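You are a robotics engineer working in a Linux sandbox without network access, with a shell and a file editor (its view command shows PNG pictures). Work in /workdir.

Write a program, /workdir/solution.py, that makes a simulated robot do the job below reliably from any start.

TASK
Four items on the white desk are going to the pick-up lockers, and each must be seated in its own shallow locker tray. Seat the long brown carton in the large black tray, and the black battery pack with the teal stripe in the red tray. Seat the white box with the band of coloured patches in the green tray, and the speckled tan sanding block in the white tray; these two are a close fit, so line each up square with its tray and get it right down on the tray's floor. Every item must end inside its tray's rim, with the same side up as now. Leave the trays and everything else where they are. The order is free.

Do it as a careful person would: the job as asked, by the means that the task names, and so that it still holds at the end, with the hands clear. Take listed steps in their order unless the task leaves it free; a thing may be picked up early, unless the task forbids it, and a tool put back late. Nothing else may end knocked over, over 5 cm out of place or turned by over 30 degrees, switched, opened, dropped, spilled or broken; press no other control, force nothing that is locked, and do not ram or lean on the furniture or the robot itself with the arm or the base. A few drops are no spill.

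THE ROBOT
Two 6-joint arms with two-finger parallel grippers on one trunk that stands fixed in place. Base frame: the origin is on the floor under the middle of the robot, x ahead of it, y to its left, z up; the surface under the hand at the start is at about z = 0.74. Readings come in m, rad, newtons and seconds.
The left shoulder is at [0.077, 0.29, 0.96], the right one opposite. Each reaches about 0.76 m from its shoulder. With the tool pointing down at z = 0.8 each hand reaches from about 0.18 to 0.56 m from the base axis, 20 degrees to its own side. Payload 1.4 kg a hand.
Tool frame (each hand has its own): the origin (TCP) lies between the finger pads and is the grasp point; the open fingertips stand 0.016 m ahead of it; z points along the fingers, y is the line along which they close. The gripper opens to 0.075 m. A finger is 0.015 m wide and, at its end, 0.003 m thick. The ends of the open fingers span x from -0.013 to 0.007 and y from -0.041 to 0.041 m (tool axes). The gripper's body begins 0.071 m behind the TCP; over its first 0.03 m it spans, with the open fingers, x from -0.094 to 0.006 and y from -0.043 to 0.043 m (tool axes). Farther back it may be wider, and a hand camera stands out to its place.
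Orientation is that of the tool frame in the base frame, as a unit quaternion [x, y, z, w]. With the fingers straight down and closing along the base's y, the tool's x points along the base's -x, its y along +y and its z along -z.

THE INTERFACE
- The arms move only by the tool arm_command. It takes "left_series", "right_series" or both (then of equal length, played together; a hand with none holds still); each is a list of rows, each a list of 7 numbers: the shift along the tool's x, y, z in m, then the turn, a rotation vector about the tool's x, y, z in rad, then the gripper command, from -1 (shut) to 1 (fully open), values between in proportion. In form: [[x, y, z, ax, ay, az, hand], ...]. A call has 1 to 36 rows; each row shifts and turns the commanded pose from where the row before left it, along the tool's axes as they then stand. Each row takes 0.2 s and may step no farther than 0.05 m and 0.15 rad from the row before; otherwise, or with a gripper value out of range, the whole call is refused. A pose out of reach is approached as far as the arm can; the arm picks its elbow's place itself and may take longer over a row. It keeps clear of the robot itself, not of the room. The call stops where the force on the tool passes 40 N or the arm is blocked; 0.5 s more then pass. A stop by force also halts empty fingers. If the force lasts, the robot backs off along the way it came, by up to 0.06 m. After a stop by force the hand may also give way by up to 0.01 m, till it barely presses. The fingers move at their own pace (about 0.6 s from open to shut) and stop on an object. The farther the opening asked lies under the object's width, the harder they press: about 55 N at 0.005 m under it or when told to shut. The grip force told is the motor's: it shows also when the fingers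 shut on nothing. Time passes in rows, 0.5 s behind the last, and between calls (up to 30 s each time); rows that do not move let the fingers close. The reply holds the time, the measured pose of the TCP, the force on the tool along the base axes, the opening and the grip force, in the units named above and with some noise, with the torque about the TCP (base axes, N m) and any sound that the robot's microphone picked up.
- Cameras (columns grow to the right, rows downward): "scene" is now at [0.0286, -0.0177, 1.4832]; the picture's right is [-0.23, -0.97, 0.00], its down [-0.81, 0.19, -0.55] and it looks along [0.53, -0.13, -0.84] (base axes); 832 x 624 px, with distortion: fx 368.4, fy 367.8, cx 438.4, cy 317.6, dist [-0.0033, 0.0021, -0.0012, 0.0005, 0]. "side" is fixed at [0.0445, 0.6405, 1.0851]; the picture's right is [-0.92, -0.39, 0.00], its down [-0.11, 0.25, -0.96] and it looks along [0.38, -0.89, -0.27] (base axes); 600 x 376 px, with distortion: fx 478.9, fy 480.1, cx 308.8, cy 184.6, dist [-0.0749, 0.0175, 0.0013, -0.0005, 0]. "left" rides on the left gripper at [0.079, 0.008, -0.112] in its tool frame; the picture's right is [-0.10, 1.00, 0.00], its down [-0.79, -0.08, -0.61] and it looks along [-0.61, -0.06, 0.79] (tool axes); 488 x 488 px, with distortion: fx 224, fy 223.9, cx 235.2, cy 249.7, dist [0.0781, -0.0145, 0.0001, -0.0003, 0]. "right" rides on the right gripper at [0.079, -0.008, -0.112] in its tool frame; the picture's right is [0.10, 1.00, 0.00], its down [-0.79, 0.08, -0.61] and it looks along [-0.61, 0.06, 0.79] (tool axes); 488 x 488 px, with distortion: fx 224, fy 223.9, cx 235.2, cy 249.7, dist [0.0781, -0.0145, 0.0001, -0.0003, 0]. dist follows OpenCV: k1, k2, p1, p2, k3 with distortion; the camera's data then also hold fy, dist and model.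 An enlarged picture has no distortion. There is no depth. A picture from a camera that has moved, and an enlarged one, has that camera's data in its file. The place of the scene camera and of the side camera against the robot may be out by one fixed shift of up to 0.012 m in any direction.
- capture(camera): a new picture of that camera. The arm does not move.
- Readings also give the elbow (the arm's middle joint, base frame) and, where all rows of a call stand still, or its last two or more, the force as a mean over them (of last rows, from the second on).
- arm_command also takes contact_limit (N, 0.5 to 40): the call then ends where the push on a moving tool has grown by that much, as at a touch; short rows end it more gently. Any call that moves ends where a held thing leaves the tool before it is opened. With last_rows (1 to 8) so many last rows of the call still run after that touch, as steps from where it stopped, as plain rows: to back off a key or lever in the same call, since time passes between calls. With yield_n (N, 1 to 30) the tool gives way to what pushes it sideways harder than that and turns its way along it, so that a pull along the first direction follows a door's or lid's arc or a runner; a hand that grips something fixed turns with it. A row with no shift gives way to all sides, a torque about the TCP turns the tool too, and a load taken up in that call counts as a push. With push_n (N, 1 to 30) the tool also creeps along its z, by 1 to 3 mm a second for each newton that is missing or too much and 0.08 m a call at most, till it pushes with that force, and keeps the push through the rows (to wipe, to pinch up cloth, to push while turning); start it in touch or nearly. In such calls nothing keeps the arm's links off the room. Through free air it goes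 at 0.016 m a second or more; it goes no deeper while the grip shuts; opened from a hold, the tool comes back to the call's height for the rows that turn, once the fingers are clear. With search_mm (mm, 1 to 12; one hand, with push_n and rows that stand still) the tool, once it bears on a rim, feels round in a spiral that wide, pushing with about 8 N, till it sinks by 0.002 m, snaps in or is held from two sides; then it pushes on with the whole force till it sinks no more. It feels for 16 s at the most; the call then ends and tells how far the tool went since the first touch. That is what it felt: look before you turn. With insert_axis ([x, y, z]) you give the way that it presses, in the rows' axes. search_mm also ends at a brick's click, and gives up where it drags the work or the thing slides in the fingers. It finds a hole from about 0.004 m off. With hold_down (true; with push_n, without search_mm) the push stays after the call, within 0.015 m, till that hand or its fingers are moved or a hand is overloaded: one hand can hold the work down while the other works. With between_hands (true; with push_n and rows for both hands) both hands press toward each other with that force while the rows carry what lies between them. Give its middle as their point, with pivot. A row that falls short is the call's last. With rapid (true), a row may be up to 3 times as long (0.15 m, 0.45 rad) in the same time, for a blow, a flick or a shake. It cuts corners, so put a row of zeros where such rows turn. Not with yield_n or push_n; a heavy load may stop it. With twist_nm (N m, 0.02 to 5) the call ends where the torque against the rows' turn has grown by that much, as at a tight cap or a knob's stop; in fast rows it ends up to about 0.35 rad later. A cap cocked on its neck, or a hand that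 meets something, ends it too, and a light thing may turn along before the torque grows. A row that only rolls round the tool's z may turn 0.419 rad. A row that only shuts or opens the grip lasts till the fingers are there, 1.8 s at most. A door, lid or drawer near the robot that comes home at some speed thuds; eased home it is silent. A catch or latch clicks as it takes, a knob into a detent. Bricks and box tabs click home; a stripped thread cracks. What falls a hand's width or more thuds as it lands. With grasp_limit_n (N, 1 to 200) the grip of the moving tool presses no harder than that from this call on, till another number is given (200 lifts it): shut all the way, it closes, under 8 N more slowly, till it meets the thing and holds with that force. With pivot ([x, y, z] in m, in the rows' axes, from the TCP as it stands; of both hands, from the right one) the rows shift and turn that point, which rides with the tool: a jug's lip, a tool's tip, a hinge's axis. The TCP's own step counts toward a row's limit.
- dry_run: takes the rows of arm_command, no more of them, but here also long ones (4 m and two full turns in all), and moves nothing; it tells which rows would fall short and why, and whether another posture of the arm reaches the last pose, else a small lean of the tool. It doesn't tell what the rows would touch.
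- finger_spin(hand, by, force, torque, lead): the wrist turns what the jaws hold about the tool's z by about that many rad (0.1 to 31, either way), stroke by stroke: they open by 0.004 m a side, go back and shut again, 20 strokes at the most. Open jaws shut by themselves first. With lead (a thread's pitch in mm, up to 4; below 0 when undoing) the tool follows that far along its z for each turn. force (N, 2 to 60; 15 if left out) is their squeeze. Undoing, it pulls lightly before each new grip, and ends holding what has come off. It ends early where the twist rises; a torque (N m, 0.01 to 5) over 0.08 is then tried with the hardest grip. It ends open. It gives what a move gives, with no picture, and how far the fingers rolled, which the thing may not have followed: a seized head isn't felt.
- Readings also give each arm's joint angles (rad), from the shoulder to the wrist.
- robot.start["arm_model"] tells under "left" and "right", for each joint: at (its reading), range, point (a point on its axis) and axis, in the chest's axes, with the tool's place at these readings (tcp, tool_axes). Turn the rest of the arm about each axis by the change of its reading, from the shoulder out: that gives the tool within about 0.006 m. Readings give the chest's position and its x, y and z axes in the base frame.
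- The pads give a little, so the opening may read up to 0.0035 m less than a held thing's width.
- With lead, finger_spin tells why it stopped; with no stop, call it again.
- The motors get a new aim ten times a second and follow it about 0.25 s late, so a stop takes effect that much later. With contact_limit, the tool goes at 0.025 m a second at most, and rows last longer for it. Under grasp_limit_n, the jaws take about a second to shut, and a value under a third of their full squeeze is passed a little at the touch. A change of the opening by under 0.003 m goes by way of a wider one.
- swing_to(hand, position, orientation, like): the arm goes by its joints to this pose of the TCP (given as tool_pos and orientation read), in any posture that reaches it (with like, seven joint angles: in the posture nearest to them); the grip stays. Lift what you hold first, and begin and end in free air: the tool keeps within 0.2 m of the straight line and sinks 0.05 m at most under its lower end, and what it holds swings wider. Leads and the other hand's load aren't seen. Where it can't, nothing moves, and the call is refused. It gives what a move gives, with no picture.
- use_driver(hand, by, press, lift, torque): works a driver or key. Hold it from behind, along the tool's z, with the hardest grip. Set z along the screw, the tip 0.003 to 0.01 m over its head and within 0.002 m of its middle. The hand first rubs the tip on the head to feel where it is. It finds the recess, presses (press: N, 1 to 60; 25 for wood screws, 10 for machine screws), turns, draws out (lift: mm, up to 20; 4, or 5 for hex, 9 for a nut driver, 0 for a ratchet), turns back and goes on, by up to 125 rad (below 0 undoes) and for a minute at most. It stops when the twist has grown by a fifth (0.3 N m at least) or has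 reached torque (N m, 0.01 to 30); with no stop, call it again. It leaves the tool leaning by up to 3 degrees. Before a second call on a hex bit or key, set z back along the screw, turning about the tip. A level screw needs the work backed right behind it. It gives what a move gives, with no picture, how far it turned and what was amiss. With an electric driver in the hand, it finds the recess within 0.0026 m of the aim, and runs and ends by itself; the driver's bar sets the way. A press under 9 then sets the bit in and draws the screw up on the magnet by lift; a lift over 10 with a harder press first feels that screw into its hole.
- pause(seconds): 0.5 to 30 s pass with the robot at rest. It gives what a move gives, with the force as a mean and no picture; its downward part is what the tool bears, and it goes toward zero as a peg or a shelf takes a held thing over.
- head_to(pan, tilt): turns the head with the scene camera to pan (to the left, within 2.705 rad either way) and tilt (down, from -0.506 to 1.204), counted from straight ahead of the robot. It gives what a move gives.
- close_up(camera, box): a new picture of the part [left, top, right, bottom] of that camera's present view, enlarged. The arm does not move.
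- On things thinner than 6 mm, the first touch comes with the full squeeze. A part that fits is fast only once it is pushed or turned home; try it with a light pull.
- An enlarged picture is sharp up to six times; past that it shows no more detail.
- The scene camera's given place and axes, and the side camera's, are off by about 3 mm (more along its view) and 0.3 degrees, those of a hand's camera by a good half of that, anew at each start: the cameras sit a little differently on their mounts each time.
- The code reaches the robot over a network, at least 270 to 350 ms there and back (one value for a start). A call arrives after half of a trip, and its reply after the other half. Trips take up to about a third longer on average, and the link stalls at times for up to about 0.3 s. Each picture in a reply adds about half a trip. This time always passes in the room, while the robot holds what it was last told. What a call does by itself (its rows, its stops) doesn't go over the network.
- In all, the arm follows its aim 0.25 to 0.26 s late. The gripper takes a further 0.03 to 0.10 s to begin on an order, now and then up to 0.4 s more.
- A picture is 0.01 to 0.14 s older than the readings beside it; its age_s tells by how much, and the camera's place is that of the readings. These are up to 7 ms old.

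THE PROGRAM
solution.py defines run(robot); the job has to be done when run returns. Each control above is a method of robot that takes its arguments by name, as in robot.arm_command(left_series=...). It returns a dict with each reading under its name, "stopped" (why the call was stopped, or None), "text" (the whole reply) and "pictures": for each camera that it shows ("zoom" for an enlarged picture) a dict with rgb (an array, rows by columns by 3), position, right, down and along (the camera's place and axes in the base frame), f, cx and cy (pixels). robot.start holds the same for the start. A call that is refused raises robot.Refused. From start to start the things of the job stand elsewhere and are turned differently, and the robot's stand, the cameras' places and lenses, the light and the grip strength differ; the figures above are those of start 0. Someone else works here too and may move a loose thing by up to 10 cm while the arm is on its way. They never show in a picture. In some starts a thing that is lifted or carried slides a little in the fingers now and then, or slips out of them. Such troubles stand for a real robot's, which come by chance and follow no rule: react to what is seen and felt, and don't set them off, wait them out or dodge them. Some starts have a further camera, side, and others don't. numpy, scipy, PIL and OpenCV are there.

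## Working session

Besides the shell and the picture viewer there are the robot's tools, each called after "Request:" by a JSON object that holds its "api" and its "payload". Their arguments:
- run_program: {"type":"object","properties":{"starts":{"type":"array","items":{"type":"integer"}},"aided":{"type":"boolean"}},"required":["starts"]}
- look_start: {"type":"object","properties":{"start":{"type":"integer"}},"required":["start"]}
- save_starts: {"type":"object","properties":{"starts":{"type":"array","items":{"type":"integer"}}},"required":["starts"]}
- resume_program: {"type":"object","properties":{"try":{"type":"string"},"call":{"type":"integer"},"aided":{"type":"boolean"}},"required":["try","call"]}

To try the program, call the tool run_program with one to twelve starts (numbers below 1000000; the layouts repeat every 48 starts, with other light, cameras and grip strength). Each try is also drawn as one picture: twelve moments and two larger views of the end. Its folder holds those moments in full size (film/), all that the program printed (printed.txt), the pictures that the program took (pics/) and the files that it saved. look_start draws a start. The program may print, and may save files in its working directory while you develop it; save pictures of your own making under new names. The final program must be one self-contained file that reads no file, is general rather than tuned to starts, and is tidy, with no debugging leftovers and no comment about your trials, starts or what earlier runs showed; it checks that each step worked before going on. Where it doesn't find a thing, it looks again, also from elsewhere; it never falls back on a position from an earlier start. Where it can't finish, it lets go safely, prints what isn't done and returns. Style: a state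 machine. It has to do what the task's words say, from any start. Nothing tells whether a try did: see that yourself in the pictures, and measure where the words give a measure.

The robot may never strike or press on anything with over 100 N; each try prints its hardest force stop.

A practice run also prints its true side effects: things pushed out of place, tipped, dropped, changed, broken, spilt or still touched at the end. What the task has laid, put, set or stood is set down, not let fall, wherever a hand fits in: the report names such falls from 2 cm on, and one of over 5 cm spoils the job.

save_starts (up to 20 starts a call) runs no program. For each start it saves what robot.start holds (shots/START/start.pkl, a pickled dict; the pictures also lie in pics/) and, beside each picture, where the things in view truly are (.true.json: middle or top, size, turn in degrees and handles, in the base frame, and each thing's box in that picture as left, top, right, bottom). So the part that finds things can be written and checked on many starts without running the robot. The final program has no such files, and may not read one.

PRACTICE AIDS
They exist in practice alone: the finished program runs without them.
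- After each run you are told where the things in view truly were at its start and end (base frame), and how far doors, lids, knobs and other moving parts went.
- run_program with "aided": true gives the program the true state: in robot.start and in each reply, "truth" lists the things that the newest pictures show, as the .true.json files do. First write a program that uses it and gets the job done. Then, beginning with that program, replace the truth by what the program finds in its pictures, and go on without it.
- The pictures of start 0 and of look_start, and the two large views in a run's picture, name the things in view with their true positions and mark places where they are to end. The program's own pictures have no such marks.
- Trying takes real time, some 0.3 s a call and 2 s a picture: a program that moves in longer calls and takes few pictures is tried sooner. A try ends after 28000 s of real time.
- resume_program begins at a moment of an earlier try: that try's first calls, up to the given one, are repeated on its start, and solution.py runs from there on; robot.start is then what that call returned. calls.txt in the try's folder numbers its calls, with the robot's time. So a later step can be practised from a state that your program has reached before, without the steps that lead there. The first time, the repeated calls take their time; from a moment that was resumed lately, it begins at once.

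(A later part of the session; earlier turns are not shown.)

```bash
cd /workdir && cat src/h_job.py src/z_dev.py
```

```text
# ---------------------------------------------------------------- the job

def squared(hold):
    """The tool's pose in an item's frame once the closing fingers have centred and squared the item."""
    across = hold[:3, 1]
    turn = np.cross(across, (0, np.sign(across[1]), 0))
    return pose(hold[:3, 3] * (1, 0, 1), rot(unit(turn) * np.arcsin(np.linalg.norm(turn))) @ hold[:3, :3])


def tipped(name, frame, degrees):
    """An item's pose with its near end raised about the far lower edge."""
    edge = pose((SHAPES[name].size[0] / 2, 0, 0))
    return frame @ edge @ turned(pitch=degrees) @ inverse(edge)


class Job:
    """The state machine.  Each state returns the next one, or None at the end."""
    ORDER = ("white box", "sanding block", "carton", "battery")
    HEAD_VIEWS = ((0.0, 1.02), (0.12, 1.12), (-0.15, 0.95))
    DESK_OUTLINE = ((0.19, -0.38, DESK_Z), (0.19, 0.28, DESK_Z), (0.8, 0.0, DESK_Z + 0.05))
    BUMP = 20         # newtons at which a move near a thing ends
    MOST_TRIES = 8
    MOST_STATES = 400

    def __init__(self, robot):
        self.robot = robot
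        self.arms = [Arm(robot, side) for side in ("left", "right")]
        self.desk = Desk()
        self.seated, self.relayed, self.hard_to_see = set(), set(), set()
        self.tries = Counter()
        self.head = None
        self.move = None
        self.hold = None          # the tool's pose in the frame of the item that it grips
        self.origin = None        # where that item was picked up
        self.goal = None          # where it is to stand, in the frame of self.base or of the map
        self.base = None
        self.halts = 0

    def run(self):
        state = self.survey
        for _ in range(self.MOST_STATES):
            try:
                state = state()
            except (Halted, self.robot.Refused):
                state = self.recover
            if state is None:
                break
        self.finish()

    # ------------------------------------------------------------ seeing

    def head_view(self, angles):
        if angles != self.head:
            self.robot.head_to(pan=angles[0], tilt=angles[1])
            whole = View(self.robot.capture(camera="scene")["pictures"]["scene"])
            pixels = np.clip(whole.project(self.DESK_OUTLINE), 0, whole.rgb.shape[1::-1])
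            self.head, self.head_box = angles, [int(value) for value in (*pixels.min(axis=0), *pixels.max(axis=0))]
        return View(self.robot.close_up(camera="scene", box=self.head_box)["pictures"]["zoom"])

    def unseen(self):
        return [name for name in SHAPES if name not in self.desk.things]

    def look(self, arm, focus=None):
        """Updates the arm's error, the hold and the map from a hand picture.  Returns the names of the things
        that are not where the map has them.  focus is a thing that is sought anew near its place."""
        view, desk, held = arm.picture(), self.desk, {}
        if self.hold is not None:
            held[self.move.name] = self.item_in_hand(view)
            self.hold = inverse(held[self.move.name])
        hide_fingers(view, arm.opening)
        way = (0.3, 1.0) if arm.last_seen is None else gap(arm.reading, arm.last_seen)
        deviation = spread(min(0.008, 0.0015 + 0.025 * way[0]), min(2.5, 0.4 + 5 * way[0] + way[1]))
        tool, things, fits, quality = desk.locate_hand(view, arm.tool, deviation, held)
        arm.located = quality > 0.33
        if arm.located:
            arm.error, arm.last_seen = offset(tool, arm.reading), arm.reading
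            desk.things.update(things)
        desk.things.update({name: arm.tool @ frame for name, frame in held.items()})
        if focus in fits:
            frame, fit = settle_on_edges(view, arm.tool, focus, desk.things[focus], desk.freedom(focus, 0.005, 3),
                                         without(desk.things, focus))
            if fit.edges > max(0.45, fits[focus].edges + 0.04) and fit.count > 12:
                desk.things[focus], fits[focus] = frame, fit
        return {name for name, fit in fits.items() if fit.count > (8 if name == focus else 25)
                and fit.score < 0.7 * Desk.LEAST_SCORE[name]} - self.hard_to_see

    def item_in_hand(self, view):
        """The gripped item's pose in the tool's axes; it may have slid or turned between the fingers."""
        name, to_tool = self.move.name, inverse(self.move.arm.tool)
        others = {other: to_tool @ frame for other, frame in without(self.desk.things, name).items()}
        best, to_beat = inverse(self.hold), 0.35
        for slide, swivel, skew in ((0.001, 0.7, 0.7), (0.004, 3, 1.5), (0.01, 9, 3)):
            deviation = spread((slide, 0.001, slide), (skew, swivel, skew))
            frame, fit = settle_on_edges(view, pose(), name, inverse(self.hold), deviation, others)
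            if fit.edges > to_beat:
                best, to_beat = frame, fit.edges + 0.06
        return best

    def hand_view(self, arm):
        view = arm.picture()
        hide_fingers(view, arm.opening)
        return view

    def destination(self):
        return self.goal if self.base is None else self.desk.things[self.base] @ self.goal

    def still_held(self):
        return abs(self.move.arm.opening - SHAPES[self.move.name].size[1]) < 0.007

    def lose_item(self):
        """The item has left the hand, and only a survey can tell where it lies."""
        self.hold = None
        del self.desk.things[self.move.name]

    # ------------------------------------------------------------ states

    def survey(self):
        """Maps the desk from the head camera, with the arms out of its view."""
        for arm in self.arms:
            arm.park()
        before, sought = dict(self.desk.things), list(SHAPES)
        for angles in self.HEAD_VIEWS:
            view = self.head_view(angles)
            if self.desk.corner is None:
                self.desk.corner = find_desk_corner(view)
            if self.desk.corner is not None:
                self.desk.search(view, sought)
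                sought = self.unseen()
            if not sought:
                break
        unmoved = {name for name, frame in self.desk.things.items()
                   if name in before and np.all(gap(frame, before[name]) < (0.012, 0.12))}
        self.seated = {name for name in self.seated if {name, TRAY_OF[name]} <= unmoved}
        self.hard_to_see &= unmoved
        if self.desk.corner is None:
            return None
        return self.search_by_hand if sought and self.tries["search"] < 3 else self.choose

    def search_by_hand(self):
        """Looks for what the head camera doesn't show, with each hand's camera from above the desk."""
        self.tries["search"] += 1
        for arm, across in zip(self.arms, (0.13, 0.33)):
            place = np.r_[self.desk.corner + (0.2, -across), DESK_Z + 0.14]
            path = Planner(self.desk, self.ORDER[0]).approach(arm, shifted(turned(pitch=-20) @ STRAIGHT_DOWN, place))
            if path and self.unseen():
                arm.follow(path)
                self.look(arm)
                self.desk.search(self.hand_view(arm), self.unseen())
                arm.park()
        return self.choose

    def choose(self):
        for name in sorted(self.ORDER, key=lambda item: self.tries[item] // 3):
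            known = name in self.desk.things and TRAY_OF[name] in self.desk.things
            if known and name not in self.seated and self.tries[name] < self.MOST_TRIES:
                self.move = Planner(self.desk, name).best_move(self.arms, self.arms, name not in self.relayed)
                if self.move is not None:
                    self.tries[name] += 1
                    self.halts = 0
                    return self.approach
        return None

    def doubt(self, names):
        """Has the head camera check on things; those that it finds unmoved are merely hard to see by hand."""
        self.hard_to_see |= names
        return self.withdraw

    def approach(self):
        """Hovers over the item, finds it with the hand's camera and plans anew for the arm's true pose."""
        name, arm = self.move.name, self.move.arm
        planner = Planner(self.desk, name)
        arm.follow(planner.approach(arm, self.desk.things[name] @ self.move.pick))
        missing = self.look(arm, name)
        for _ in range(2):
            if not arm.located:
                arm.move_to(shifted(arm.tool, (-0.02, 0, 0.02)))
                missing = self.look(arm, name)
        if missing:
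            return self.doubt(missing)
        if self.desk.is_seated(name):
            self.seated.add(name)
            return self.withdraw
        move = planner.best_move([arm], self.arms, name not in self.relayed)
        if move is None:
            return self.withdraw
        self.move = move
        hover = arm.drawn_in(shifted(self.desk.things[name] @ move.pick, UP * HOVER))
        path = arm.joint_path(arm.solve(arm.tool)[0], arm.solve(hover)[0])
        if not path_is_free(arm, path, FULL_OPENING, self.desk.obstacles(), 0.01):
            arm.park()
            path = planner.approach(arm, self.desk.things[name] @ move.pick)
        arm.follow(path)
        return self.descend

    def descend(self):
        """Goes down round the item, with a look just over its top and one between the fingers."""
        name, arm, pick = self.move.name, self.move.arm, self.move.pick
        tips = apply(pick, hand_spheres(FULL_OPENING)[:, :3])[:, 2].min()
        for height in (SHAPES[name].size[2] - tips + 0.014, 0.0):
            arm.steer(shifted(self.desk.things[name] @ pick, UP * height), 0.004, rounds=2, contact_limit=self.BUMP)
            if name in self.look(arm, name):
                return self.doubt({name})
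            arm.steer(shifted(self.desk.things[name] @ pick, UP * height), 0.002, contact_limit=self.BUMP)
        return self.grasp

    def grasp(self):
        name, arm = self.move.name, self.move.arm
        item = self.desk.things[name]
        if item[:3, 0] @ arm.tool[:3, 0] > 0:
            item = item @ END_FOR_END
        hold = squared(inverse(item) @ arm.tool)
        arm.set_opening(0.0, grasp_limit_n=SQUEEZE[name])
        if not self.still_held():
            return self.withdraw
        self.hold, self.origin = hold, item
        return self.lift

    def lift(self):
        self.move.arm.rise(0.022)
        self.look(self.move.arm)
        self.base, self.goal = (TRAY_OF[self.move.name], None) if self.move.spot is None else (None, self.move.spot)
        return self.carry if self.still_held() else self.recover

    def carry(self):
        """Takes the item low over the desk to above where it is to stand."""
        name, arm = self.move.name, self.move.arm
        planner = Planner(self.desk, name)
        for goal in self.goals(planner):
            path = planner.carry(arm, self.hold, arm.tool @ inverse(self.hold), goal)
            if path:
                self.goal = goal if self.base is None else inverse(self.desk.things[self.base]) @ goal
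                arm.steer(path[0], 0.004, 0.01, 2)
                arm.follow(path[1:])
                return self.align
        return self.put_back

    def goals(self, planner):
        """Where the item may be set down with the present hold, the best first."""
        if self.base is None:
            return [self.goal]
        options = [planner.seatings(self.move.arm, self.hold[None], slice(flip, None, 2), 60) for flip in (0, 1)]
        return [items[0] for costs, items in sorted(options, key=lambda option: option[0][0]) if np.isfinite(costs[0])]

    def align(self):
        """Lines the item up just over the rim, by pictures that show both."""
        name, arm = self.move.name, self.move.arm
        height = 0.011 + (0.0 if self.base is None else SHAPES[self.base].size[2])
        for attempt in range(4):
            missing = self.look(arm, self.base)
            if not self.still_held():
                return self.recover
            if self.base in missing:
                return self.seek_tray
            if self.base is not None:
                same_way = [goal for goal in self.goals(Planner(self.desk, name))
                            if goal[:3, 0] @ self.destination()[:3, 0] > 0]
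                if same_way:
                    self.goal = inverse(self.desk.things[self.base]) @ same_way[0]
            tool = arm.drawn_in(with_clear_underside(name, self.destination(), height) @ self.hold)
            if np.all(gap(tool, arm.tool) < (0.003, 0.025)):
                break
            arm.steer(tool, 0.0015)
        snug = self.base is not None and SHAPES[self.base].size[0] - SHAPES[name].size[0] < 0.014
        return self.tuck_in if snug else self.lower

    def seek_tray(self):
        """The tray is not where it was.  Looks for it from the hand, then from the head."""
        tray, known = self.base, self.desk.things[self.base]
        self.hard_to_see.add(tray)
        for view in (self.hand_view(self.move.arm), self.head_view(self.HEAD_VIEWS[0])):
            self.desk.search(view, [tray])
            if tray in self.desk.things:
                if gap(self.desk.things[tray], known)[0] > 0.01:
                    self.hard_to_see.remove(tray)
                return self.carry
        self.desk.things[tray] = known
        return self.put_back

    def tuck_in(self):
        """For an item nearly as long as its tray: its far end goes in first and is brought up to the
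        far wall, so that all the play is left for the near end."""
        name, arm = self.move.name, self.move.arm
        play = (SHAPES[self.base].size[0] - SHAPES[name].size[0]) / 2 - TRAY_WALL

        def slanted(from_wall, height):
            return tipped(name, self.destination() @ pose((play - from_wall, 0, height)), 7)

        arm.steer(slanted(0.007, 0.018) @ self.hold, 0.002, rounds=2)
        arm.steer(slanted(0.007, 0.005) @ self.hold, 0.002, rounds=2, contact_limit=self.BUMP)
        self.look(arm)
        for _ in range(3):
            arm.steer(slanted(0.0005, 0.005) @ self.hold, 0.001, rounds=2, contact_limit=self.BUMP)
            self.look(arm)
            along, across, up = (inverse(slanted(0.0005, 0.005)) @ self.desk.things[name])[:3, 3]
            if along > -0.0012 and abs(across) < 0.003 and up < 0.004:
                break
        self.goal = self.goal @ pose((play - 0.0012, 0, 0))
        return self.lower

    def lower(self):
        """Sets the item down, and lets go only once a picture shows that it is down."""
        name, arm = self.move.name, self.move.arm
        for press in (0.001, 0.003, 0.005):
            arm.move_to(shifted(self.destination(), -UP * press) @ self.hold, 0.004, contact_limit=self.BUMP)
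            self.look(arm)
            if not self.still_held():
                return self.recover
            excess = (corners_of(name, self.desk.things[name]) - corners_of(name, self.destination()))[:4, 2]
            if excess.min() < 0.003 and excess.max() < 0.0065:
                return self.release
        self.halts += 1
        if self.halts > 2 or self.base is None:
            return self.release
        arm.rise(0.025)
        return self.align

    def release(self):
        name, arm = self.move.name, self.move.arm
        arm.relax()
        arm.set_opening(release_opening(name))
        self.hold = None
        if self.base is None and self.goal is self.move.spot:
            self.relayed.add(name)
        frame = self.desk.things[name]
        self.desk.things[name] = flat_pose(*frame[:2, 3], yaw_of(frame), DESK_Z + TRAY_FLOOR * (self.base is not None))
        arm.rise(HOVER)
        return self.inspect

    def inspect(self):
        name, arm = self.move.name, self.move.arm
        arm.set_opening(FULL_OPENING)
        if name not in self.look(arm, name) and self.desk.is_seated(name):
            self.seated.add(name)
            self.hard_to_see.clear()
        return self.survey

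    def put_back(self):
        """Returns the item to where it stood, so that the desk can be surveyed anew."""
        name, arm = self.move.name, self.move.arm
        self.base, self.goal = None, self.origin
        path = Planner(self.desk, name).carry(arm, self.hold, arm.tool @ inverse(self.hold), self.origin)
        if path is None:
            return self.set_down_here
        arm.steer(path[0], 0.004, 0.01, 2)
        arm.follow(path[1:])
        return self.align

    def set_down_here(self):
        """The last resort: lowers the item until something bears it, and lets go."""
        name, arm = self.move.name, self.move.arm
        drop = corners_of(name, arm.tool @ inverse(self.hold))[:, 2].min() - DESK_Z
        try:
            arm.move_to(shifted(arm.tool, -UP * drop), 0.004, contact_limit=12)
        except Halted:
            pass
        arm.relax()
        arm.set_opening(release_opening(name))
        self.lose_item()
        return self.withdraw

    def withdraw(self):
        arm = self.move.arm
        arm.set_opening(FULL_OPENING)
        arm.rise(max(0.01, DESK_Z + 0.03 + HOVER - arm.tool[2, 3]))
        return self.survey

    def recover(self):
        """After a move that ended early, or a lost item."""
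        self.halts += 1
        if self.move is None:
            return self.survey if self.halts < 6 else None
        self.move.arm.settle()
        if self.hold is not None and self.still_held():
            return self.put_back if self.halts < 3 else self.set_down_here
        if self.hold is not None:
            self.lose_item()
        return self.withdraw if self.halts < 8 else None

    def finish(self):
        try:
            if self.hold is not None:
                self.set_down_here()
                self.withdraw()
            for arm in self.arms:
                arm.park()
        except (Halted, self.robot.Refused) as reason:
            print(f"The arms could not be parked: {reason}")
        for name in self.ORDER:
            if name not in self.seated:
                print(f"Not done: the {name} is not seated in the {TRAY_OF[name]}.")
        if len(self.seated) == len(self.ORDER):
            print("All four items are seated.")


def run(robot):
    Job(robot).run()


# ---- development hooks (not part of the final program)
import pickle, time, traceback
np.set_printoptions(precision=1, suppress=True, linewidth=200)
NAMES={'small carton':'carton','battery pack':'battery','box of colour swatches':'white box','sanding block':'sanding block','scrap tray':'black tray','reject tray':'red tray','pass tray':'green tray','bearing tray':'white tray'}
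_OUT=open('out.txt','w'); _LOG=[]; _S={'t':0,'calls':0,'truth':None,'pic':None}
def _P(*a): print(*a,file=_OUT); _OUT.flush()
def _fmt(e): return f'{e[:3]*1000}mm {np.degrees(e[3:])}d'
class _Spy:
    def __init__(s,r): s._r=r; s.start=r.start; s.Refused=r.Refused
    def __getattr__(s,n):
        f=getattr(s._r,n)
        def g(**k):
            try: r=f(**k)
            except s._r.Refused as e: _P('   REFUSED',n,e); raise
            _S['calls']+=1; _S['t']=r.get('t',_S['t'])
            if r.get('stopped'): _P('   STOPPED',_S['calls'],r['stopped'],r['text'][:300])
            for key in r:
                if 'reach' in key or 'short' in key or 'sound' in key or 'heard' in key: _P('   KEY',_S['calls'],key,r[key])
            if n=='close_up': _S['pic']=r['pictures']['zoom']; _S['truth']=r.get('truth')
            return r
        return g
def _state(name):
    f=getattr(Job,name)
    def g(self):
        _P(f'[{_S["calls"]} t={_S["t"]:.0f}] {name}',self.move.name if self.move and name not in('survey','choose') else '')
        t0=time.process_time(); r=f(self); m=self.move
        if name in('choose','approach') and m is not None and r is not None and r.__name__ in('approach','descend'):
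            z=m.hold[:3,2]; sk=np.degrees(min(gap(m.pick,m.hold)[1],gap(END_FOR_END@m.pick,m.hold)[1]))
            _P(f'   plan {m.name} {m.arm.side} lean {np.degrees(np.arctan2(z[0],-z[2])):.0f} along {m.hold[0,3]*1000:.0f} z {m.hold[2,3]*1000:.0f} skew {sk:.0f} spare {m.arm.solve(self.desk.things[m.name]@m.pick)[1]*1000:.0f} cost {m.cost:.1f}','' if m.spot is None else f'relay {m.spot[:2,3]*1000}')
        if name=='grasp': _P('   width',m.arm.opening,m.arm.reply[m.arm.side+'_grip_force'])
        if name=='survey': _P('   seated',sorted(self.seated),'unseen',self.unseen(),'hard',self.hard_to_see)
        return r
    g.__name__=name; setattr(Job,name,g)
for _n in 'survey search_by_hand choose approach descend grasp lift carry align seek_tray tuck_in lower release inspect put_back set_down_here withdraw recover'.split(): _state(_n)
_locate=Desk.locate_hand
def _locate_spy(self,view,expected,deviation,held):
    r=_locate(self,view,expected,deviation,held); _S['fits']=r[2]; _S['q']=r[3]; return r
Desk.locate_hand=_locate_spy
_look=Job.look
def _look_spy(self,arm,focus=None):
    before=dict(things=dict(self.desk.things),error=arm.error.copy(),hold=self.hold,last_seen=arm.last_seen,hard=set(self.hard_to_see))
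    r=_look(self,arm,focus); n=self.move.name if self.move else None
    _LOG.append(dict(kind='look',call=_S['calls'],side=arm.side,pic=_S['pic'],truth=_S['truth'],before=before,things=dict(self.desk.things),error=arm.error.copy(),hold=self.hold,name=n,focus=focus,mount=arm.mount,opening=arm.opening,corner=self.desk.corner,reading=arm.reading))
    s=f'   look#{len(_LOG)-1} q={_S["q"]:.2f} err {_fmt(arm.error)} '+' '.join(f'{k[:2]}{k[-2:]}:{f.score:.2f}/{f.count:.0f}' for k,f in _S['fits'].items() if f.count>8)
    if r: s+=f' MISSING {r}'
    _P(s)
    s=f'      lag {offset(arm.command,arm.reading)[:3]*1000} F {arm.reply[arm.side+"_wrist_force"]} w {arm.opening}'
    if self.hold is not None: s+=f' hold {self.hold[:3,3]*1000} d {_fmt(offset(self.hold,before["hold"]))}'
    if n in self.desk.things and TRAY_OF[n] in self.desk.things:
        loc=inverse(self.desk.things[TRAY_OF[n]])@self.desk.things[n]
        if np.linalg.norm(loc[:2,3])<0.04:
            s+=f' | in tray {loc[:3,3]*1000} yaw {np.degrees(fold(yaw_of(loc))):.1f} h {(corners_of(n,loc)[:4,2]-TRAY_FLOOR)*1000}'
            T={NAMES.get(t['name']):t for t in _S['truth'] or [] if 'centre' in t}
            if n in T and TRAY_OF[n] in T:
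                tr=self.desk.things[TRAY_OF[n]]; c=np.array(T[n]['centre'])-T[TRAY_OF[n]]['centre']; c[2]=T[n]['centre'][2]-DESK_Z
                mine=apply(loc,UP*SHAPES[n].size[2]/2); s+=f' true-mine {(tr[:3,:3].T@c-mine)*1000}'
    _P(s); return r
Job.look=_look_spy
_search=Desk.search
def _search_spy(self,view,names):
    before=dict(self.things); _search(self,view,names)
    _LOG.append(dict(kind='search',call=_S['calls'],pic=_S['pic'],truth=_S['truth'],before=before,things=dict(self.things),corner=self.corner,names=list(names),camera=view.camera,mount=view.mount))
    _P(f'   search#{len(_LOG)-1}',' '.join(f'{k[:2]}{k[-2:]}:{match(view,view.camera,k,f,self.things).score:.2f}'+(f'(MOVED {gap(f,before[k])[0]*1000:.0f})' if k in before and gap(f,before[k])[0]>0.008 else '') for k,f in self.things.items()))
Desk.search=_search_spy
_follow=Arm.follow
def _follow_spy(self,path,**o):
    self.settle(); a=self.tool; K=self.kinematics; q0=K.solve(self.reading)[0]; c0=K.solve(self.command)[0]; _follow(self,path,**o); self.settle(); e=offset(self.tool,path[-1])
    _MOVES.append(dict(side=self.side,q0=q0,c0=c0,q1=K.solve(self.reading)[0],c1=K.solve(self.command)[0],path=self.solve(path)[0],held=self.grip<0,t=_S['t'],F=self.reply[self.side+"_wrist_force"]))
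    if VERBOSE: _P(f'        mv {len(path)} {offset(path[-1],a)[:3]*1000} miss {_fmt(e)} sag {np.degrees(self.sag)} F {self.reply[self.side+"_wrist_force"]}')
Arm.follow=_follow_spy
VERBOSE=True; _MOVES=[]
def run(robot):
    try: Job(_Spy(robot)).run()
    except Exception: _P(traceback.format_exc()); print(traceback.format_exc()[-900:])
    finally:
        _P('END calls',_S['calls'],'t',_S['t'],'cpu',time.process_time()); pickle.dump(_LOG,open('log.pkl','wb')); pickle.dump(_MOVES,open('moves.pkl','wb'))
```

```bash
cd /workdir && cat dev.py | head -70; grep -v ' mv ' runs/011_start16/out.txt | cut -c1-220 | sed -n 30,75p
```

```text
import glob, pickle, time, json, os
for f in sorted(glob.glob('/workdir/src/[a-y]_*.py')): exec(compile(open(f).read(),f,'exec'))
np.set_printoptions(precision=4,suppress=True,linewidth=200)
NAMES={'small carton':'carton','battery pack':'battery','box of colour swatches':'white box','sanding block':'sanding block','scrap tray':'black tray','reject tray':'red tray','pass tray':'green tray','bearing tray':'white tray'}
def truth_poses(tr,T=None):
    T={} if T is None else T
    for t in tr or []:
        if t['name'] in NAMES and 'centre' in t:
            n=NAMES[t['name']]; T[n]=flat_pose(*t['centre'][:2],np.radians(t['yaw']+(90 if n=='battery' else 0)),t['centre'][2]-SHAPES[n].size[2]/2 if t['foot_top_z'][0]>0.7415 else 0.74)
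    return T
def draw(view,camera,things,scale=1,col=(0,255,255),img=None):
    im=cv2.resize(view.rgb[:,:,::-1].astype('uint8'),None,fx=scale,fy=scale,interpolation=cv2.INTER_CUBIC) if img is None else img
    if img is None and view.hidden.any():
        cs,_=cv2.findContours(cv2.resize(view.hidden,None,fx=scale,fy=scale,interpolation=0),cv2.RETR_LIST,cv2.CHAIN_APPROX_SIMPLE); cv2.drawContours(im,cs,-1,(255,100,0),1)
    for n,f in things.items():
        P=Pieces(view,camera,{n:f},things)
        for p,t in zip(P.pixels,P.tangent):
            a,b=[tuple(np.rint(((p+s*t*0.4+0.5)*scale-0.5)*16).astype(int).tolist()) for s in(-1,1)]
            cv2.line(im,a,b,col,1,cv2.LINE_AA,4)
    return im
def tile(ims,cols):
    h=max(i.shape[0] for i in ims); w=max(i.shape[1] for i in ims)
    ims=[np.pad(i,((0,h-i.shape[0]),(0,w-i.shape[1]),(0,0))) for i in ims]
    while len(ims)%cols: ims.append(ims[0]*0)
    return np.vstack([np.hstack(ims[i:i+cols]) for i in range(0,len(ims),cols)])
def perr(a,b):
    return np.r_[(a[:3,3]-b[:3,3])*1000,np.degrees(fold(yaw_of(a)-yaw_of(b)))].round(1)
def shot_truth(s):
    T={}
    for f in glob.glob(f'/workdir/shots/{s}/pics/*.true.json'):
        tr=json.load(open(f))['things']; truth_poses(tr,T)
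        for t in tr:
            if 'top' in t and t['name'] in NAMES and NAMES[t['name']] not in T: T[NAMES[t['name']]]=flat_pose(*t['top'][:2],np.radians(t['yaw']))
    return T
def load(run): return pickle.load(open(glob.glob(f'/workdir/runs/{run}*/log.pkl')[0],'rb'))
def entry_view(e):
    if e['kind']=='search':
        v=View(e['pic'],e['mount']); v.camera=e['camera']; return v,v.camera
    v=View(e['pic'],e['mount']); hide_palm(v); hide_fingers(v,e['opening'])
    return v,nudged(v.camera@inverse(v.mount),e['error'])@v.mount
def show(L,idx,cols=3,scale=1,gamma=0.75,out='v/a.png',overlay=True):
    ims=[]
    for i in idx:
        v,c=entry_view(L[i]); v.rgb=255*(v.rgb/255)**gamma; im=draw(v,c,L[i]['things'] if overlay else {},scale=scale); cv2.putText(im,str(i),(5,20),0,0.7,(0,0,255),2); ims.append(im)
    cv2.imwrite(out,tile(ims,cols))
[61 t=99] inspect white box
   look#8 q=0.68 err [ -8.5 -10.3   6. ]mm [ 2.3 -2.2 -3.2]d gray:0.50/66 reay:0.69/43 blay:0.69/45 caon:0.66/69 bary:0.84/53 sack:0.76/31 whay:0.65/127 whox:0.86/54
      lag [ 2.4 -2.9  5.5] F [0.7, 0.4, -2.0] w 0.0749 | in tray [-3.4  1.5  4.8] yaw -0.1 h [0.8 0.9 0.7 0.8] true-mine [ 0.4 -0.5 -1.3]
[64 t=102] survey 
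   search#9 gray:0.61 reay:0.65 blay:0.49 caon:0.76 bary:0.77 sack:0.65 whay:0.62 whox:0.83
   seated ['white box'] unseen [] hard set()
[67 t=110] choose 
   plan sanding block left lean 10 along 0 z 32 skew 0 spare 58 cost 2.7 
[67 t=110] approach sanding block
   look#10 q=0.62 err [ -8.5 -11.4   7.1]mm [ 2.4 -2.5 -3.3]d gray:0.54/57 reay:0.74/18 sack:0.69/55 whay:0.60/71 whox:0.68/34
      lag [ 2.4 -1.5 -4.1] F [-5.9, 2.1, -0.6] w 0.0749
   plan sanding block left lean 10 along 0 z 32 skew 0 spare 57 cost 2.8 
[72 t=124] descend sanding block
   look#11 q=0.64 err [-7.8 -9.9  7.2]mm [ 2.3 -2.4 -3.2]d gray:0.56/37 sack:0.67/55 whay:0.67/53 whox:0.75/19
      lag [-2.6 -0.5 -6.5] F [-0.7, 0.0, 1.8] w 0.0749
   look#12 q=0.62 err [-7.  -8.3  6.3]mm [ 2.1 -2.5 -3.3]d gray:0.54/20 sack:0.68/49 whay:0.68/43 whox:0.58/10
      lag [-4.4 -0.9 -6.7] F [0.3, 1.1, 2.3] w 0.0749
[92 t=151] grasp sanding block
   width 0.0614 37.7
[94 t=154] lift sanding block
   look#13 q=0.60 err [-7.8 -9.1  6.7]mm [ 2.5 -2.5 -3.2]d gray:0.55/35 whay:0.66/53 whox:0.68/24
      lag [ 5.  -2.7 11.1] F [1.3, 0.5, -2.2] w 0.0614 hold [ 1.5 -1.7 31.3] d [ 0.7 -1.7 -0.1]mm [0.3 0.1 0.1]d
[97 t=157] carry sanding block
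[101 t=165] align sanding block
   look#14 q=0.65 err [-7.  -7.6  4.5]mm [ 2.1 -1.6 -2.9]d gray:0.56/51 caon:0.68/9 whay:0.78/42 whox:0.73/27
      lag [-0.5 -1.1  4.1] F [5.1, -1.2, -1.2] w 0.0614 hold [ 1.7 -1.5 30.9] d [ 0.2  0.2 -0.4]mm [-0.4 -0.2 -0.4]d | in tray [ 6.1 -2.4 36.3] yaw 0.6 h [33.  32.6 32.  31.6] true-mine [-1.2  0.3  1.7]
   look#15 q=0.65 err [-7.5 -8.6  4.9]mm [ 2.1 -1.4 -3. ]d gray:0.56/46 whay:0.80/38 whox:0.67/23
      lag [ 1.3  0.7 -2.1] F [-2.6, 1.5, 1.1] w 0.0614 hold [ 1.7 -1.6 30.9] d [ 0.  -0.1  0. ]mm [-0.   0.1  0. ]d | in tray [ 0.1 -0.9 28.5] yaw -0.1 h [24.2 24.2 24.8 24.8] true-mine [-1.  -0.   1.5]
[107 t=171] tuck_in sanding block
   look#16 q=0.60 err [-7.3 -8.7  5.5]mm [ 2.5 -1.6 -3.3]d gray:0.59/41 whay:0.59/28 whox:0.75/19
      lag [-1.3  0.4 -2.8] F [-0.9, -0.7, 1.3] w 0.0614 hold [ 2.1 -1.9 30.5] d [ 0.5 -0.2 -0.5]mm [ 0.3 -0.4  0.1]d | in tray [-5.4 -0.3 16.3] yaw -0.2 h [19.5 19.3  5.4  5.2] true-mine [-0.5 -0.7 -0.2]
   look#17 q=0.64 err [-7.3 -9.2  4. ]mm [ 2.3 -1.6 -3.2]d gray:0.57/42 whay:0.77/36 whox:0.72/18
      lag [ 0.4  0.5 -0.7] F [-3.7, 1.0, 0.0] w 0.0614 hold [ 1.6 -1.7 31. ] d [-0.5  0.2  0.6]mm [-0.3  0.4 -0. ]d | in tray [ 2.3 -0.8 13.1] yaw -0.2 h [15.5 15.4  2.8  2.7] true-mine [-1.1 -0.2  2. ]
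[117 t=183] lower sanding block
   look#18 q=0.62 err [-8.4 -8.1  3.7]mm [ 2.  -1.5 -2.9]d gray:0.60/37 whay:0.75/32 whox:0.56/13
      lag [ 0.9 -2.4  3.8] F [4.1, -1.0, -1.4] w 0.0614 hold [ 2.3 -1.6 30.6] d [ 0.6  0.1 -0.4]mm [-0.1 -0.2 -0.1]d | in tray [-1.3  1.4  3.6] yaw 0.3 h [ 0.2 -0.  -0.7 -0.9] true-mine [ 0.2 -0.5  2.4]
[120 t=188] release sanding block
[125 t=196] inspect sanding block
   look#19 q=0.35 err [-6.5 -6.6  2.4]mm [ 1.2 -1.1 -3.3]d gray:0.53/66 caon:0.70/26 sack:0.10/47 whay:0.09/97 whox:0.71/51 MISSING {'white tray', 'sanding block'}
      lag [ 3.1 -2.4  6.8] F [-0.2, -0.2, -3.4] w 0.0684 | in tray [-0.5  1.4  4.2] yaw 0.5 h [0.2 0.3 0.2 0.3] true-mine [-1.4 -0.4 72.8]
[128 t=203] survey 
   search#20 gray:0.59 reay:0.64 blay:0.44 caon:0.73 bary:0.77 whox:0.81
   search#21 gray:0.65 reay:0.62 blay:0.44 caon:0.72 bary:0.75 whox:0.83 whay:0.54
   search#22 gray:0.63 reay:0.63 blay:0.45 caon:0.73 bary:0.76 whox:0.78 whay:0.54
   seated ['white box'] unseen ['sanding block'] hard set()
[137 t=220] search_by_hand sanding block
```

View /workdir/runs/011_start19/film.png

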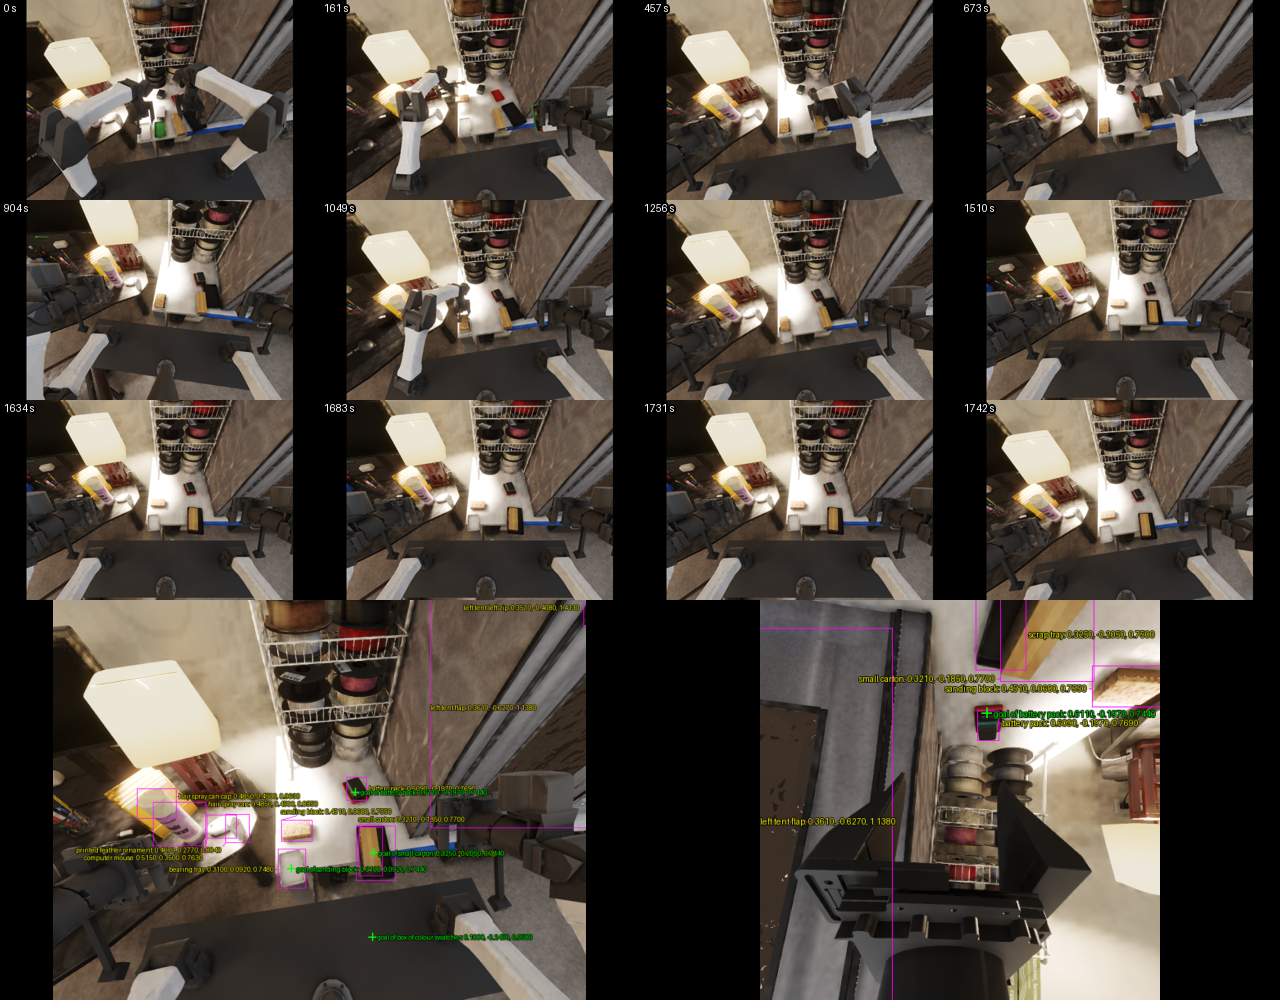

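```bash
cd /workdir && grep -v ' mv ' runs/011_start19/out.txt | cut -c1-220 | sed -n 1,62p
```

```text
[0 t=0] survey 
   search#0 gray:0.65 reay:0.65 blay:0.51 caon:0.72 bary:0.76 sack:0.65 whay:0.66 whox:0.73
   seated [] unseen [] hard set()
[9 t=17] choose 
   plan white box right lean 20 along 0 z 32 skew 0 spare 56 cost 2.6 
[9 t=17] approach white box
   look#1 q=0.61 err [-1.1 -2.1 -1.9]mm [-2.2  1.5 -0.5]d gray:0.71/20 reay:0.62/60 caon:0.52/21 bary:0.59/85 sack:0.55/42 whox:0.72/62
      lag [-0.2 -0.8 -4.3] F [-5.6, -4.2, 0.4] w 0.075
   plan white box right lean 20 along 0 z 32 skew 0 spare 64 cost 2.4 
[14 t=35] descend white box
   look#2 q=0.61 err [-0.9 -0.7 -2.7]mm [-2.2  1.8 -0.6]d gray:0.65/22 reay:0.56/44 caon:0.51/16 bary:0.65/71 sack:0.53/33 whox:0.73/62
      lag [-2.6 -2.1 -5.4] F [-0.1, 0.5, 0.8] w 0.075
   look#3 q=0.63 err [ 0.2 -1.9 -3.1]mm [-2.3  2.  -1. ]d gray:0.63/25 reay:0.53/11 caon:0.63/9 bary:0.53/8 sack:0.74/13 whox:0.72/49
      lag [-4.6 -1.4 -8.2] F [0.5, 0.1, 2.5] w 0.075
[22 t=46] grasp white box
   width 0.0589 22.9
[24 t=50] lift white box
   look#4 q=0.55 err [ 0.4 -2.2 -5.4]mm [-2.6  1.7 -1.2]d gray:0.63/25 reay:0.52/34 caon:0.52/11 sack:0.59/24
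      lag [ 5.1  4.3 14.8] F [0.1, -0.1, -3.2] w 0.0589 hold [-1.5 -0.  28. ] d [-1.8 -0.  -3.9]mm [-0.5  0.4  0.1]d
[29 t=56] carry white box
[36 t=67] align white box
   look#5 q=0.54 err [ 2.2 -4.  -4.3]mm [-3.   1.1 -0.7]d gray:0.54/42 caon:0.41/28 bary:0.74/9 whay:0.59/77
      lag [1.7 2.3 6.9] F [2.6, 2.7, -1.6] w 0.0589 hold [-1.4 -0.1 28.1] d [ 0.1 -0.1  0.1]mm [ 0.3 -0.1 -0. ]d | in tray [ 1.  -0.8 37.4] yaw 0.2 h [33.1 32.9 33.9 33.7] true-mine [-1.7 -0.4  1.1]
   look#6 q=0.54 err [ 2.1 -3.9 -4. ]mm [-2.8  1.  -0.7]d gray:0.54/40 caon:0.49/22 whay:0.59/77
      lag [0.4 2.9 0.9] F [-2.3, -3.5, -0.9] w 0.0589 hold [-1.1 -0.1 27.9] d [ 0.4  0.1 -0.3]mm [ 0.4 -0.2  0.2]d | in tray [-0.6 -0.6 25.9] yaw -0.2 h [22.4 21.9 21.9 21.5] true-mine [-1.4 -0.7  1.6]
[44 t=75] lower white box
   look#7 q=0.55 err [ 1.5 -3.9 -4. ]mm [-2.6  0.8 -0.5]d gray:0.57/41 caon:0.48/12 whay:0.59/61
      lag [-0.6 -0.5 -3.7] F [-1.4, 0.1, 2.8] w 0.0589 hold [-0.7  0.1 27.7] d [ 0.4  0.2 -0.2]mm [-0.4 -0.2  0. ]d | in tray [-1.2  1.4  3.7] yaw 0.3 h [-0.7  0.1 -0.8  0. ] true-mine [-0.9 -0.2  0.8]
[47 t=80] release white box
[54 t=90] inspect white box
   look#8 q=0.38 err [ 1.1 -3.9 -3.8]mm [-2.8  1.1 -0.9]d gray:0.08/63 reay:0.67/12 caon:0.53/52 bary:0.47/52 sack:0.23/15 whay:0.56/113 whox:0.09/62 MISSING {'green tray', 'white box'}
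      lag [ 3.1  5.8 10.9] F [0.1, 0.4, -4.3] w 0.0682 | in tray [-0.7  1.7  4.5] yaw 0.1 h [0.7 0.4 0.5 0.2] true-mine [-1.3 -2.  76. ]
[57 t=98] survey 
   search#9 reay:0.64 blay:0.48 caon:0.74 bary:0.75 sack:0.64 whay:0.66
   search#10 reay:0.63 blay:0.48 caon:0.72 bary:0.75 sack:0.64 whay:0.64
   search#11 reay:0.66 blay:0.51 caon:0.73 bary:0.74 sack:0.66 whay:0.67
   seated [] unseen ['white box', 'green tray'] hard set()
[66 t=115] search_by_hand white box
   look#12 q=0.66 err [-9.8 -0.7  3.6]mm [-2.8 -1.9  1.6]d reay:0.69/121 caon:0.67/21 bary:0.69/85 sack:0.60/62
      lag [ 3.1  1.2 -8.9] F [1.9, -0.8, 2.5] w 0.075
   search#13 reay:0.70 blay:0.00 caon:0.67 bary:0.69 sack:0.60 whay:0.00
   look#14 q=0.27 err [ 1.1 -3.9 -3.8]mm [-2.8  1.1 -0.9]d reay:0.08/121 blay:0.30/61 caon:0.69/16 bary:0.18/69 sack:0.57/53 MISSING {'red tray', 'battery'}
      lag [5.2 0.3 5.7] F [-5.0, -1.0, -2.9] w 0.0684
   search#15 reay:0.06 blay:0.11 caon:0.05 bary:0.16 sack:0.34 whay:0.00
[79 t=154] choose 
   plan sanding block left lean -10 along 10 z 32 skew 14 spare 6 cost 21.6 
[79 t=154] approach sanding block
   look#16 q=0.68 err [-4.7  2.4  5.8]mm [ 0.6 -0.3  2.7]d sack:0.77/37
      lag [-1.6 -1.4 -9.4] F [2.6, -0.7, 2.4] w 0.075
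   plan sanding block left lean 0 along 10 z 31 skew 14 spare 15 cost 13.3 
[86 t=170] descend sanding block
   look#17 q=0.20 err [-4.7  2.4  5.8]mm [ 0.6 -0.3  2.7]d sack:0.20/34 MISSING {'sanding block'}
      lag [-2.3 -0.4 -5.2] F [-5.6, 1.1, 0.5] w 0.075
[92 t=177] withdraw sanding block
[100 t=189] survey 
   search#18 reay:0.65 blay:0.48 caon:0.74 bary:0.75 sack:0.71(MOVED 99) whay:0.68 whox:0.42
   search#19 reay:0.64 blay:0.48 caon:0.71 bary:0.75 sack:0.68 whay:0.66 whox:0.36
   search#20 reay:0.64 blay:0.51 caon:0.72 bary:0.74 sack:0.69 whay:0.69 whox:0.31
   seated [] unseen ['green tray'] hard set()
[111 t=208] search_by_hand sanding block
   look#21 q=0.62 err [-11.1  -0.9   4.4]mm [-2.6 -1.9  1.6]d reay:0.70/121 caon:0.65/21 bary:0.69/85 sack:0.69/53 whox:0.03/26 MISSING {'white box'}
      lag [ 3.   0.2 -3.5] F [2.8, -2.7, 2.8] w 0.075
```

```bash
cd /workdir && grep -v ' mv ' runs/011_start19/out.txt | cut -c1-250 | awk '/^\[21[0-9] /{f=1} f{print; n++} n>75{exit}'
```

```text
[214 t=400] choose 
   plan sanding block left lean 0 along 42 z 31 skew 7 spare 73 cost 14.4 
[214 t=400] approach sanding block
   look#43 q=0.54 err [-4.2  3.   2.7]mm [-2.5 -1.3  2.3]d sack:0.80/46 whay:0.74/42 whox:0.10/41 MISSING {'white box'}
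      lag [ 1.9 -1.2 -2.2] F [-3.6, 1.3, 1.0] w 0.075 | in tray [-2.   3.9  7.7] yaw 0.3 h [6.  5.  2.3 1.3] true-mine [-0.5 -1.1 -3.6]
[217 t=408] withdraw sanding block
[221 t=414] survey 
   search#44 reay:0.62 blay:0.42 caon:0.76 bary:0.74 sack:0.63 whay:0.76
   search#45 reay:0.62 blay:0.42 caon:0.74 bary:0.74 sack:0.66 whay:0.78
   search#46 reay:0.62 blay:0.44 caon:0.73 bary:0.73 sack:0.59 whay:0.71
   seated [] unseen ['white box', 'green tray'] hard set()
[232 t=432] choose 
   plan carton right lean 5 along 0 z 33 skew 0 spare 157 cost 4.5 
[232 t=432] approach carton
   look#47 q=0.53 err [-0.4 -0.7  0.7]mm [-2.1  1.8 -0.2]d reay:0.61/31 blay:0.34/70 caon:0.70/60 whay:0.68/21
      lag [ 0.6  0.4 -1.8] F [-4.3, -2.3, -0.1] w 0.0746
   plan carton right lean 0 along 0 z 33 skew 0 spare 152 cost 4.7 
[237 t=445] descend carton
   look#48 q=0.54 err [ 0.1 -1.4  1.1]mm [-2.3  2.3 -0.2]d blay:0.32/42 caon:0.71/60 whay:0.70/9
      lag [-3.4 -0.1 -3.7] F [0.7, 0.4, 1.9] w 0.0746
   look#49 q=0.49 err [-0.6 -1.3  0.7]mm [-2.2  2.  -0.3]d blay:0.38/23 caon:0.70/25
      lag [-3.3 -1.9 -4. ] F [0.0, 0.3, 1.4] w 0.0746
[247 t=459] grasp carton
   width 0.0571 16.5
[249 t=463] lift carton
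   look#50 q=0.28 err [-0.6 -1.3  0.7]mm [-2.2  2.  -0.3]d blay:0.33/31
      lag [3.6 2.  8.4] F [-0.4, 0.6, -3.0] w 0.0571 hold [-2. -0. 33.] d [-0.5 -0.  -0.4]mm [ 0.1 -0.6 -0.4]d
[252 t=466] carry carton
   STOPPED 255 stopped in row 8 (right hand): the held thing left the tool; the commanded pose is now the measured one t: 471.9
left_tool_pos: [0.2217, 0.3012, 1.0679]
left_orientation: [-0.006, 0.918, -0.001, 0.395]
left_wrist_force: [0.1, -0.7, 0.7]
left_ft_torque: [0.04, -0.01, 0.05]
left_grip_width: 0.075
left_grip_force: 0.0
left_joint angles: [-0.024, -0.916, 0.0, 2.119, 1.127, 1.555, -0.005]
left_elbow: [-0.1
[255 t=472] recover carton
[257 t=475] withdraw carton
[261 t=480] survey 
   search#51 reay:0.63 blay:0.39 caon:0.71 bary:0.74 sack:0.65 whay:0.72 whox:0.42
   search#52 reay:0.61 blay:0.40 caon:0.69 bary:0.73 sack:0.66 whay:0.70 whox:0.39
   search#53 reay:0.62 blay:0.40 caon:0.69 bary:0.74 sack:0.58 whay:0.76 whox:0.38
   seated [] unseen ['green tray'] hard set()
[272 t=497] choose 
   plan carton right lean 5 along 0 z 33 skew 0 spare 164 cost 4.9 
[272 t=497] approach carton
   look#54 q=0.43 err [-0.2 -0.8  1.4]mm [-1.2  2.3 -0.5]d reay:0.51/43 blay:0.30/98 caon:0.69/59 whox:0.18/13
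      lag [ 2.9 -0.2 -3.7] F [-3.6, -1.2, 0.1] w 0.075
   plan carton right lean 0 along 0 z 33 skew 0 spare 145 cost 4.9 
[279 t=514] descend carton
   look#55 q=0.44 err [ 0.4 -1.1  1.5]mm [-0.5  2.4 -0.4]d blay:0.27/65 caon:0.68/60
      lag [-2.8 -2.1 -5.5] F [-0.7, 0.3, 2.6] w 0.075
   look#56 q=0.47 err [-0.1 -0.5  0.4]mm [-3.1  1.7 -0.6]d blay:0.36/31 caon:0.70/24
      lag [ 0.7  0.9 -3.1] F [-3.6, -1.9, 0.9] w 0.075
[294 t=536] grasp carton
   width 0.0572 16.2
[296 t=540] lift carton
   look#57 q=0.36 err [-0.6 -2.   4.2]mm [-4.   2.1 -0.5]d blay:0.40/48
      lag [4.6 1.8 7.5] F [-0.1, 0.7, -3.2] w 0.0572 hold [ 1.3 -0.3 34.4] d [ 1.1 -0.3  1.7]mm [ 0.2 -0.6  0.1]d
[299 t=543] carry carton
[304 t=552] align carton
   look#58 q=0.40 err [3.8 6.5 9.6]mm [-3.3  2.9  1.6]d blay:0.53/15
      lag [ 0.6 -1.9  0.1] F [-3.5, -1.5, -1.5] w 0.0572 hold [ 1.5 -0.4 34.2] d [ 0.2 -0.  -0.2]mm [ 0.   0.  -0.1]d | in tray [ 5.1  7.8 45.4] yaw 2.1 h [45.8 39.8 43.1 37. ] true-mine [-3.3 -1.7 -7.3]
   look#59 q=0.47 err [ 3.8 14.9 14. ]mm [-13.1   3.5   1.5]d blay:0.58/46
      lag [ 2.  -2.7  5.7] F [4.5, 0.7, -2.3] w 0.0572 hold [ 1.6 -0.4 33.8] d [ 0.1 -0.1 -0.4]mm [ 0.  -0.3  0.1]d | in tray [ 0.6  2.5 40.4] yaw -0.1 h [47.8 31.2 41.6 25.1] true-mine [ -4.4  -8.5 -13.3]
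   look#60 q=0.31 err [ 3.8 14.9 14. ]mm [-13.1   3.5   1.5]d blay:0.34/57
      lag [  5.9 -37.2   1.9] F [-8.7, 12.5, -1.0] w 0.0572 hold [ 1.6 -0.3 34.3] d [-0.   0.1  0.5]mm [ 0.   0.2 -0.1]d | in tray [-2.  10.7 33. ] yaw 1.7 h [33.3 26.6 31.4 24.7] true-mine [ -3.7  -2.9 -11.8]
   STOPPED 320 stopped in row 2 (right hand): the arm was blocked (forearm on something outside); the commanded pose is now the measured one t: 573.9
left_tool_pos: [0.2218, 0.3011, 1.0679]
left_orientation: [-0.006, 0.918, -0.001, 0.395]
left_wrist_force: [-0.1, -0.2, -0.6]
left_ft_torque: [0.03, -0.03, 0.0]
left_grip_width: 0.075
left_grip_force: 0.2
left_joint angles: [-0.024, -0.916, 0.0, 2.119, 1.127, 1.555, -0.005]
```

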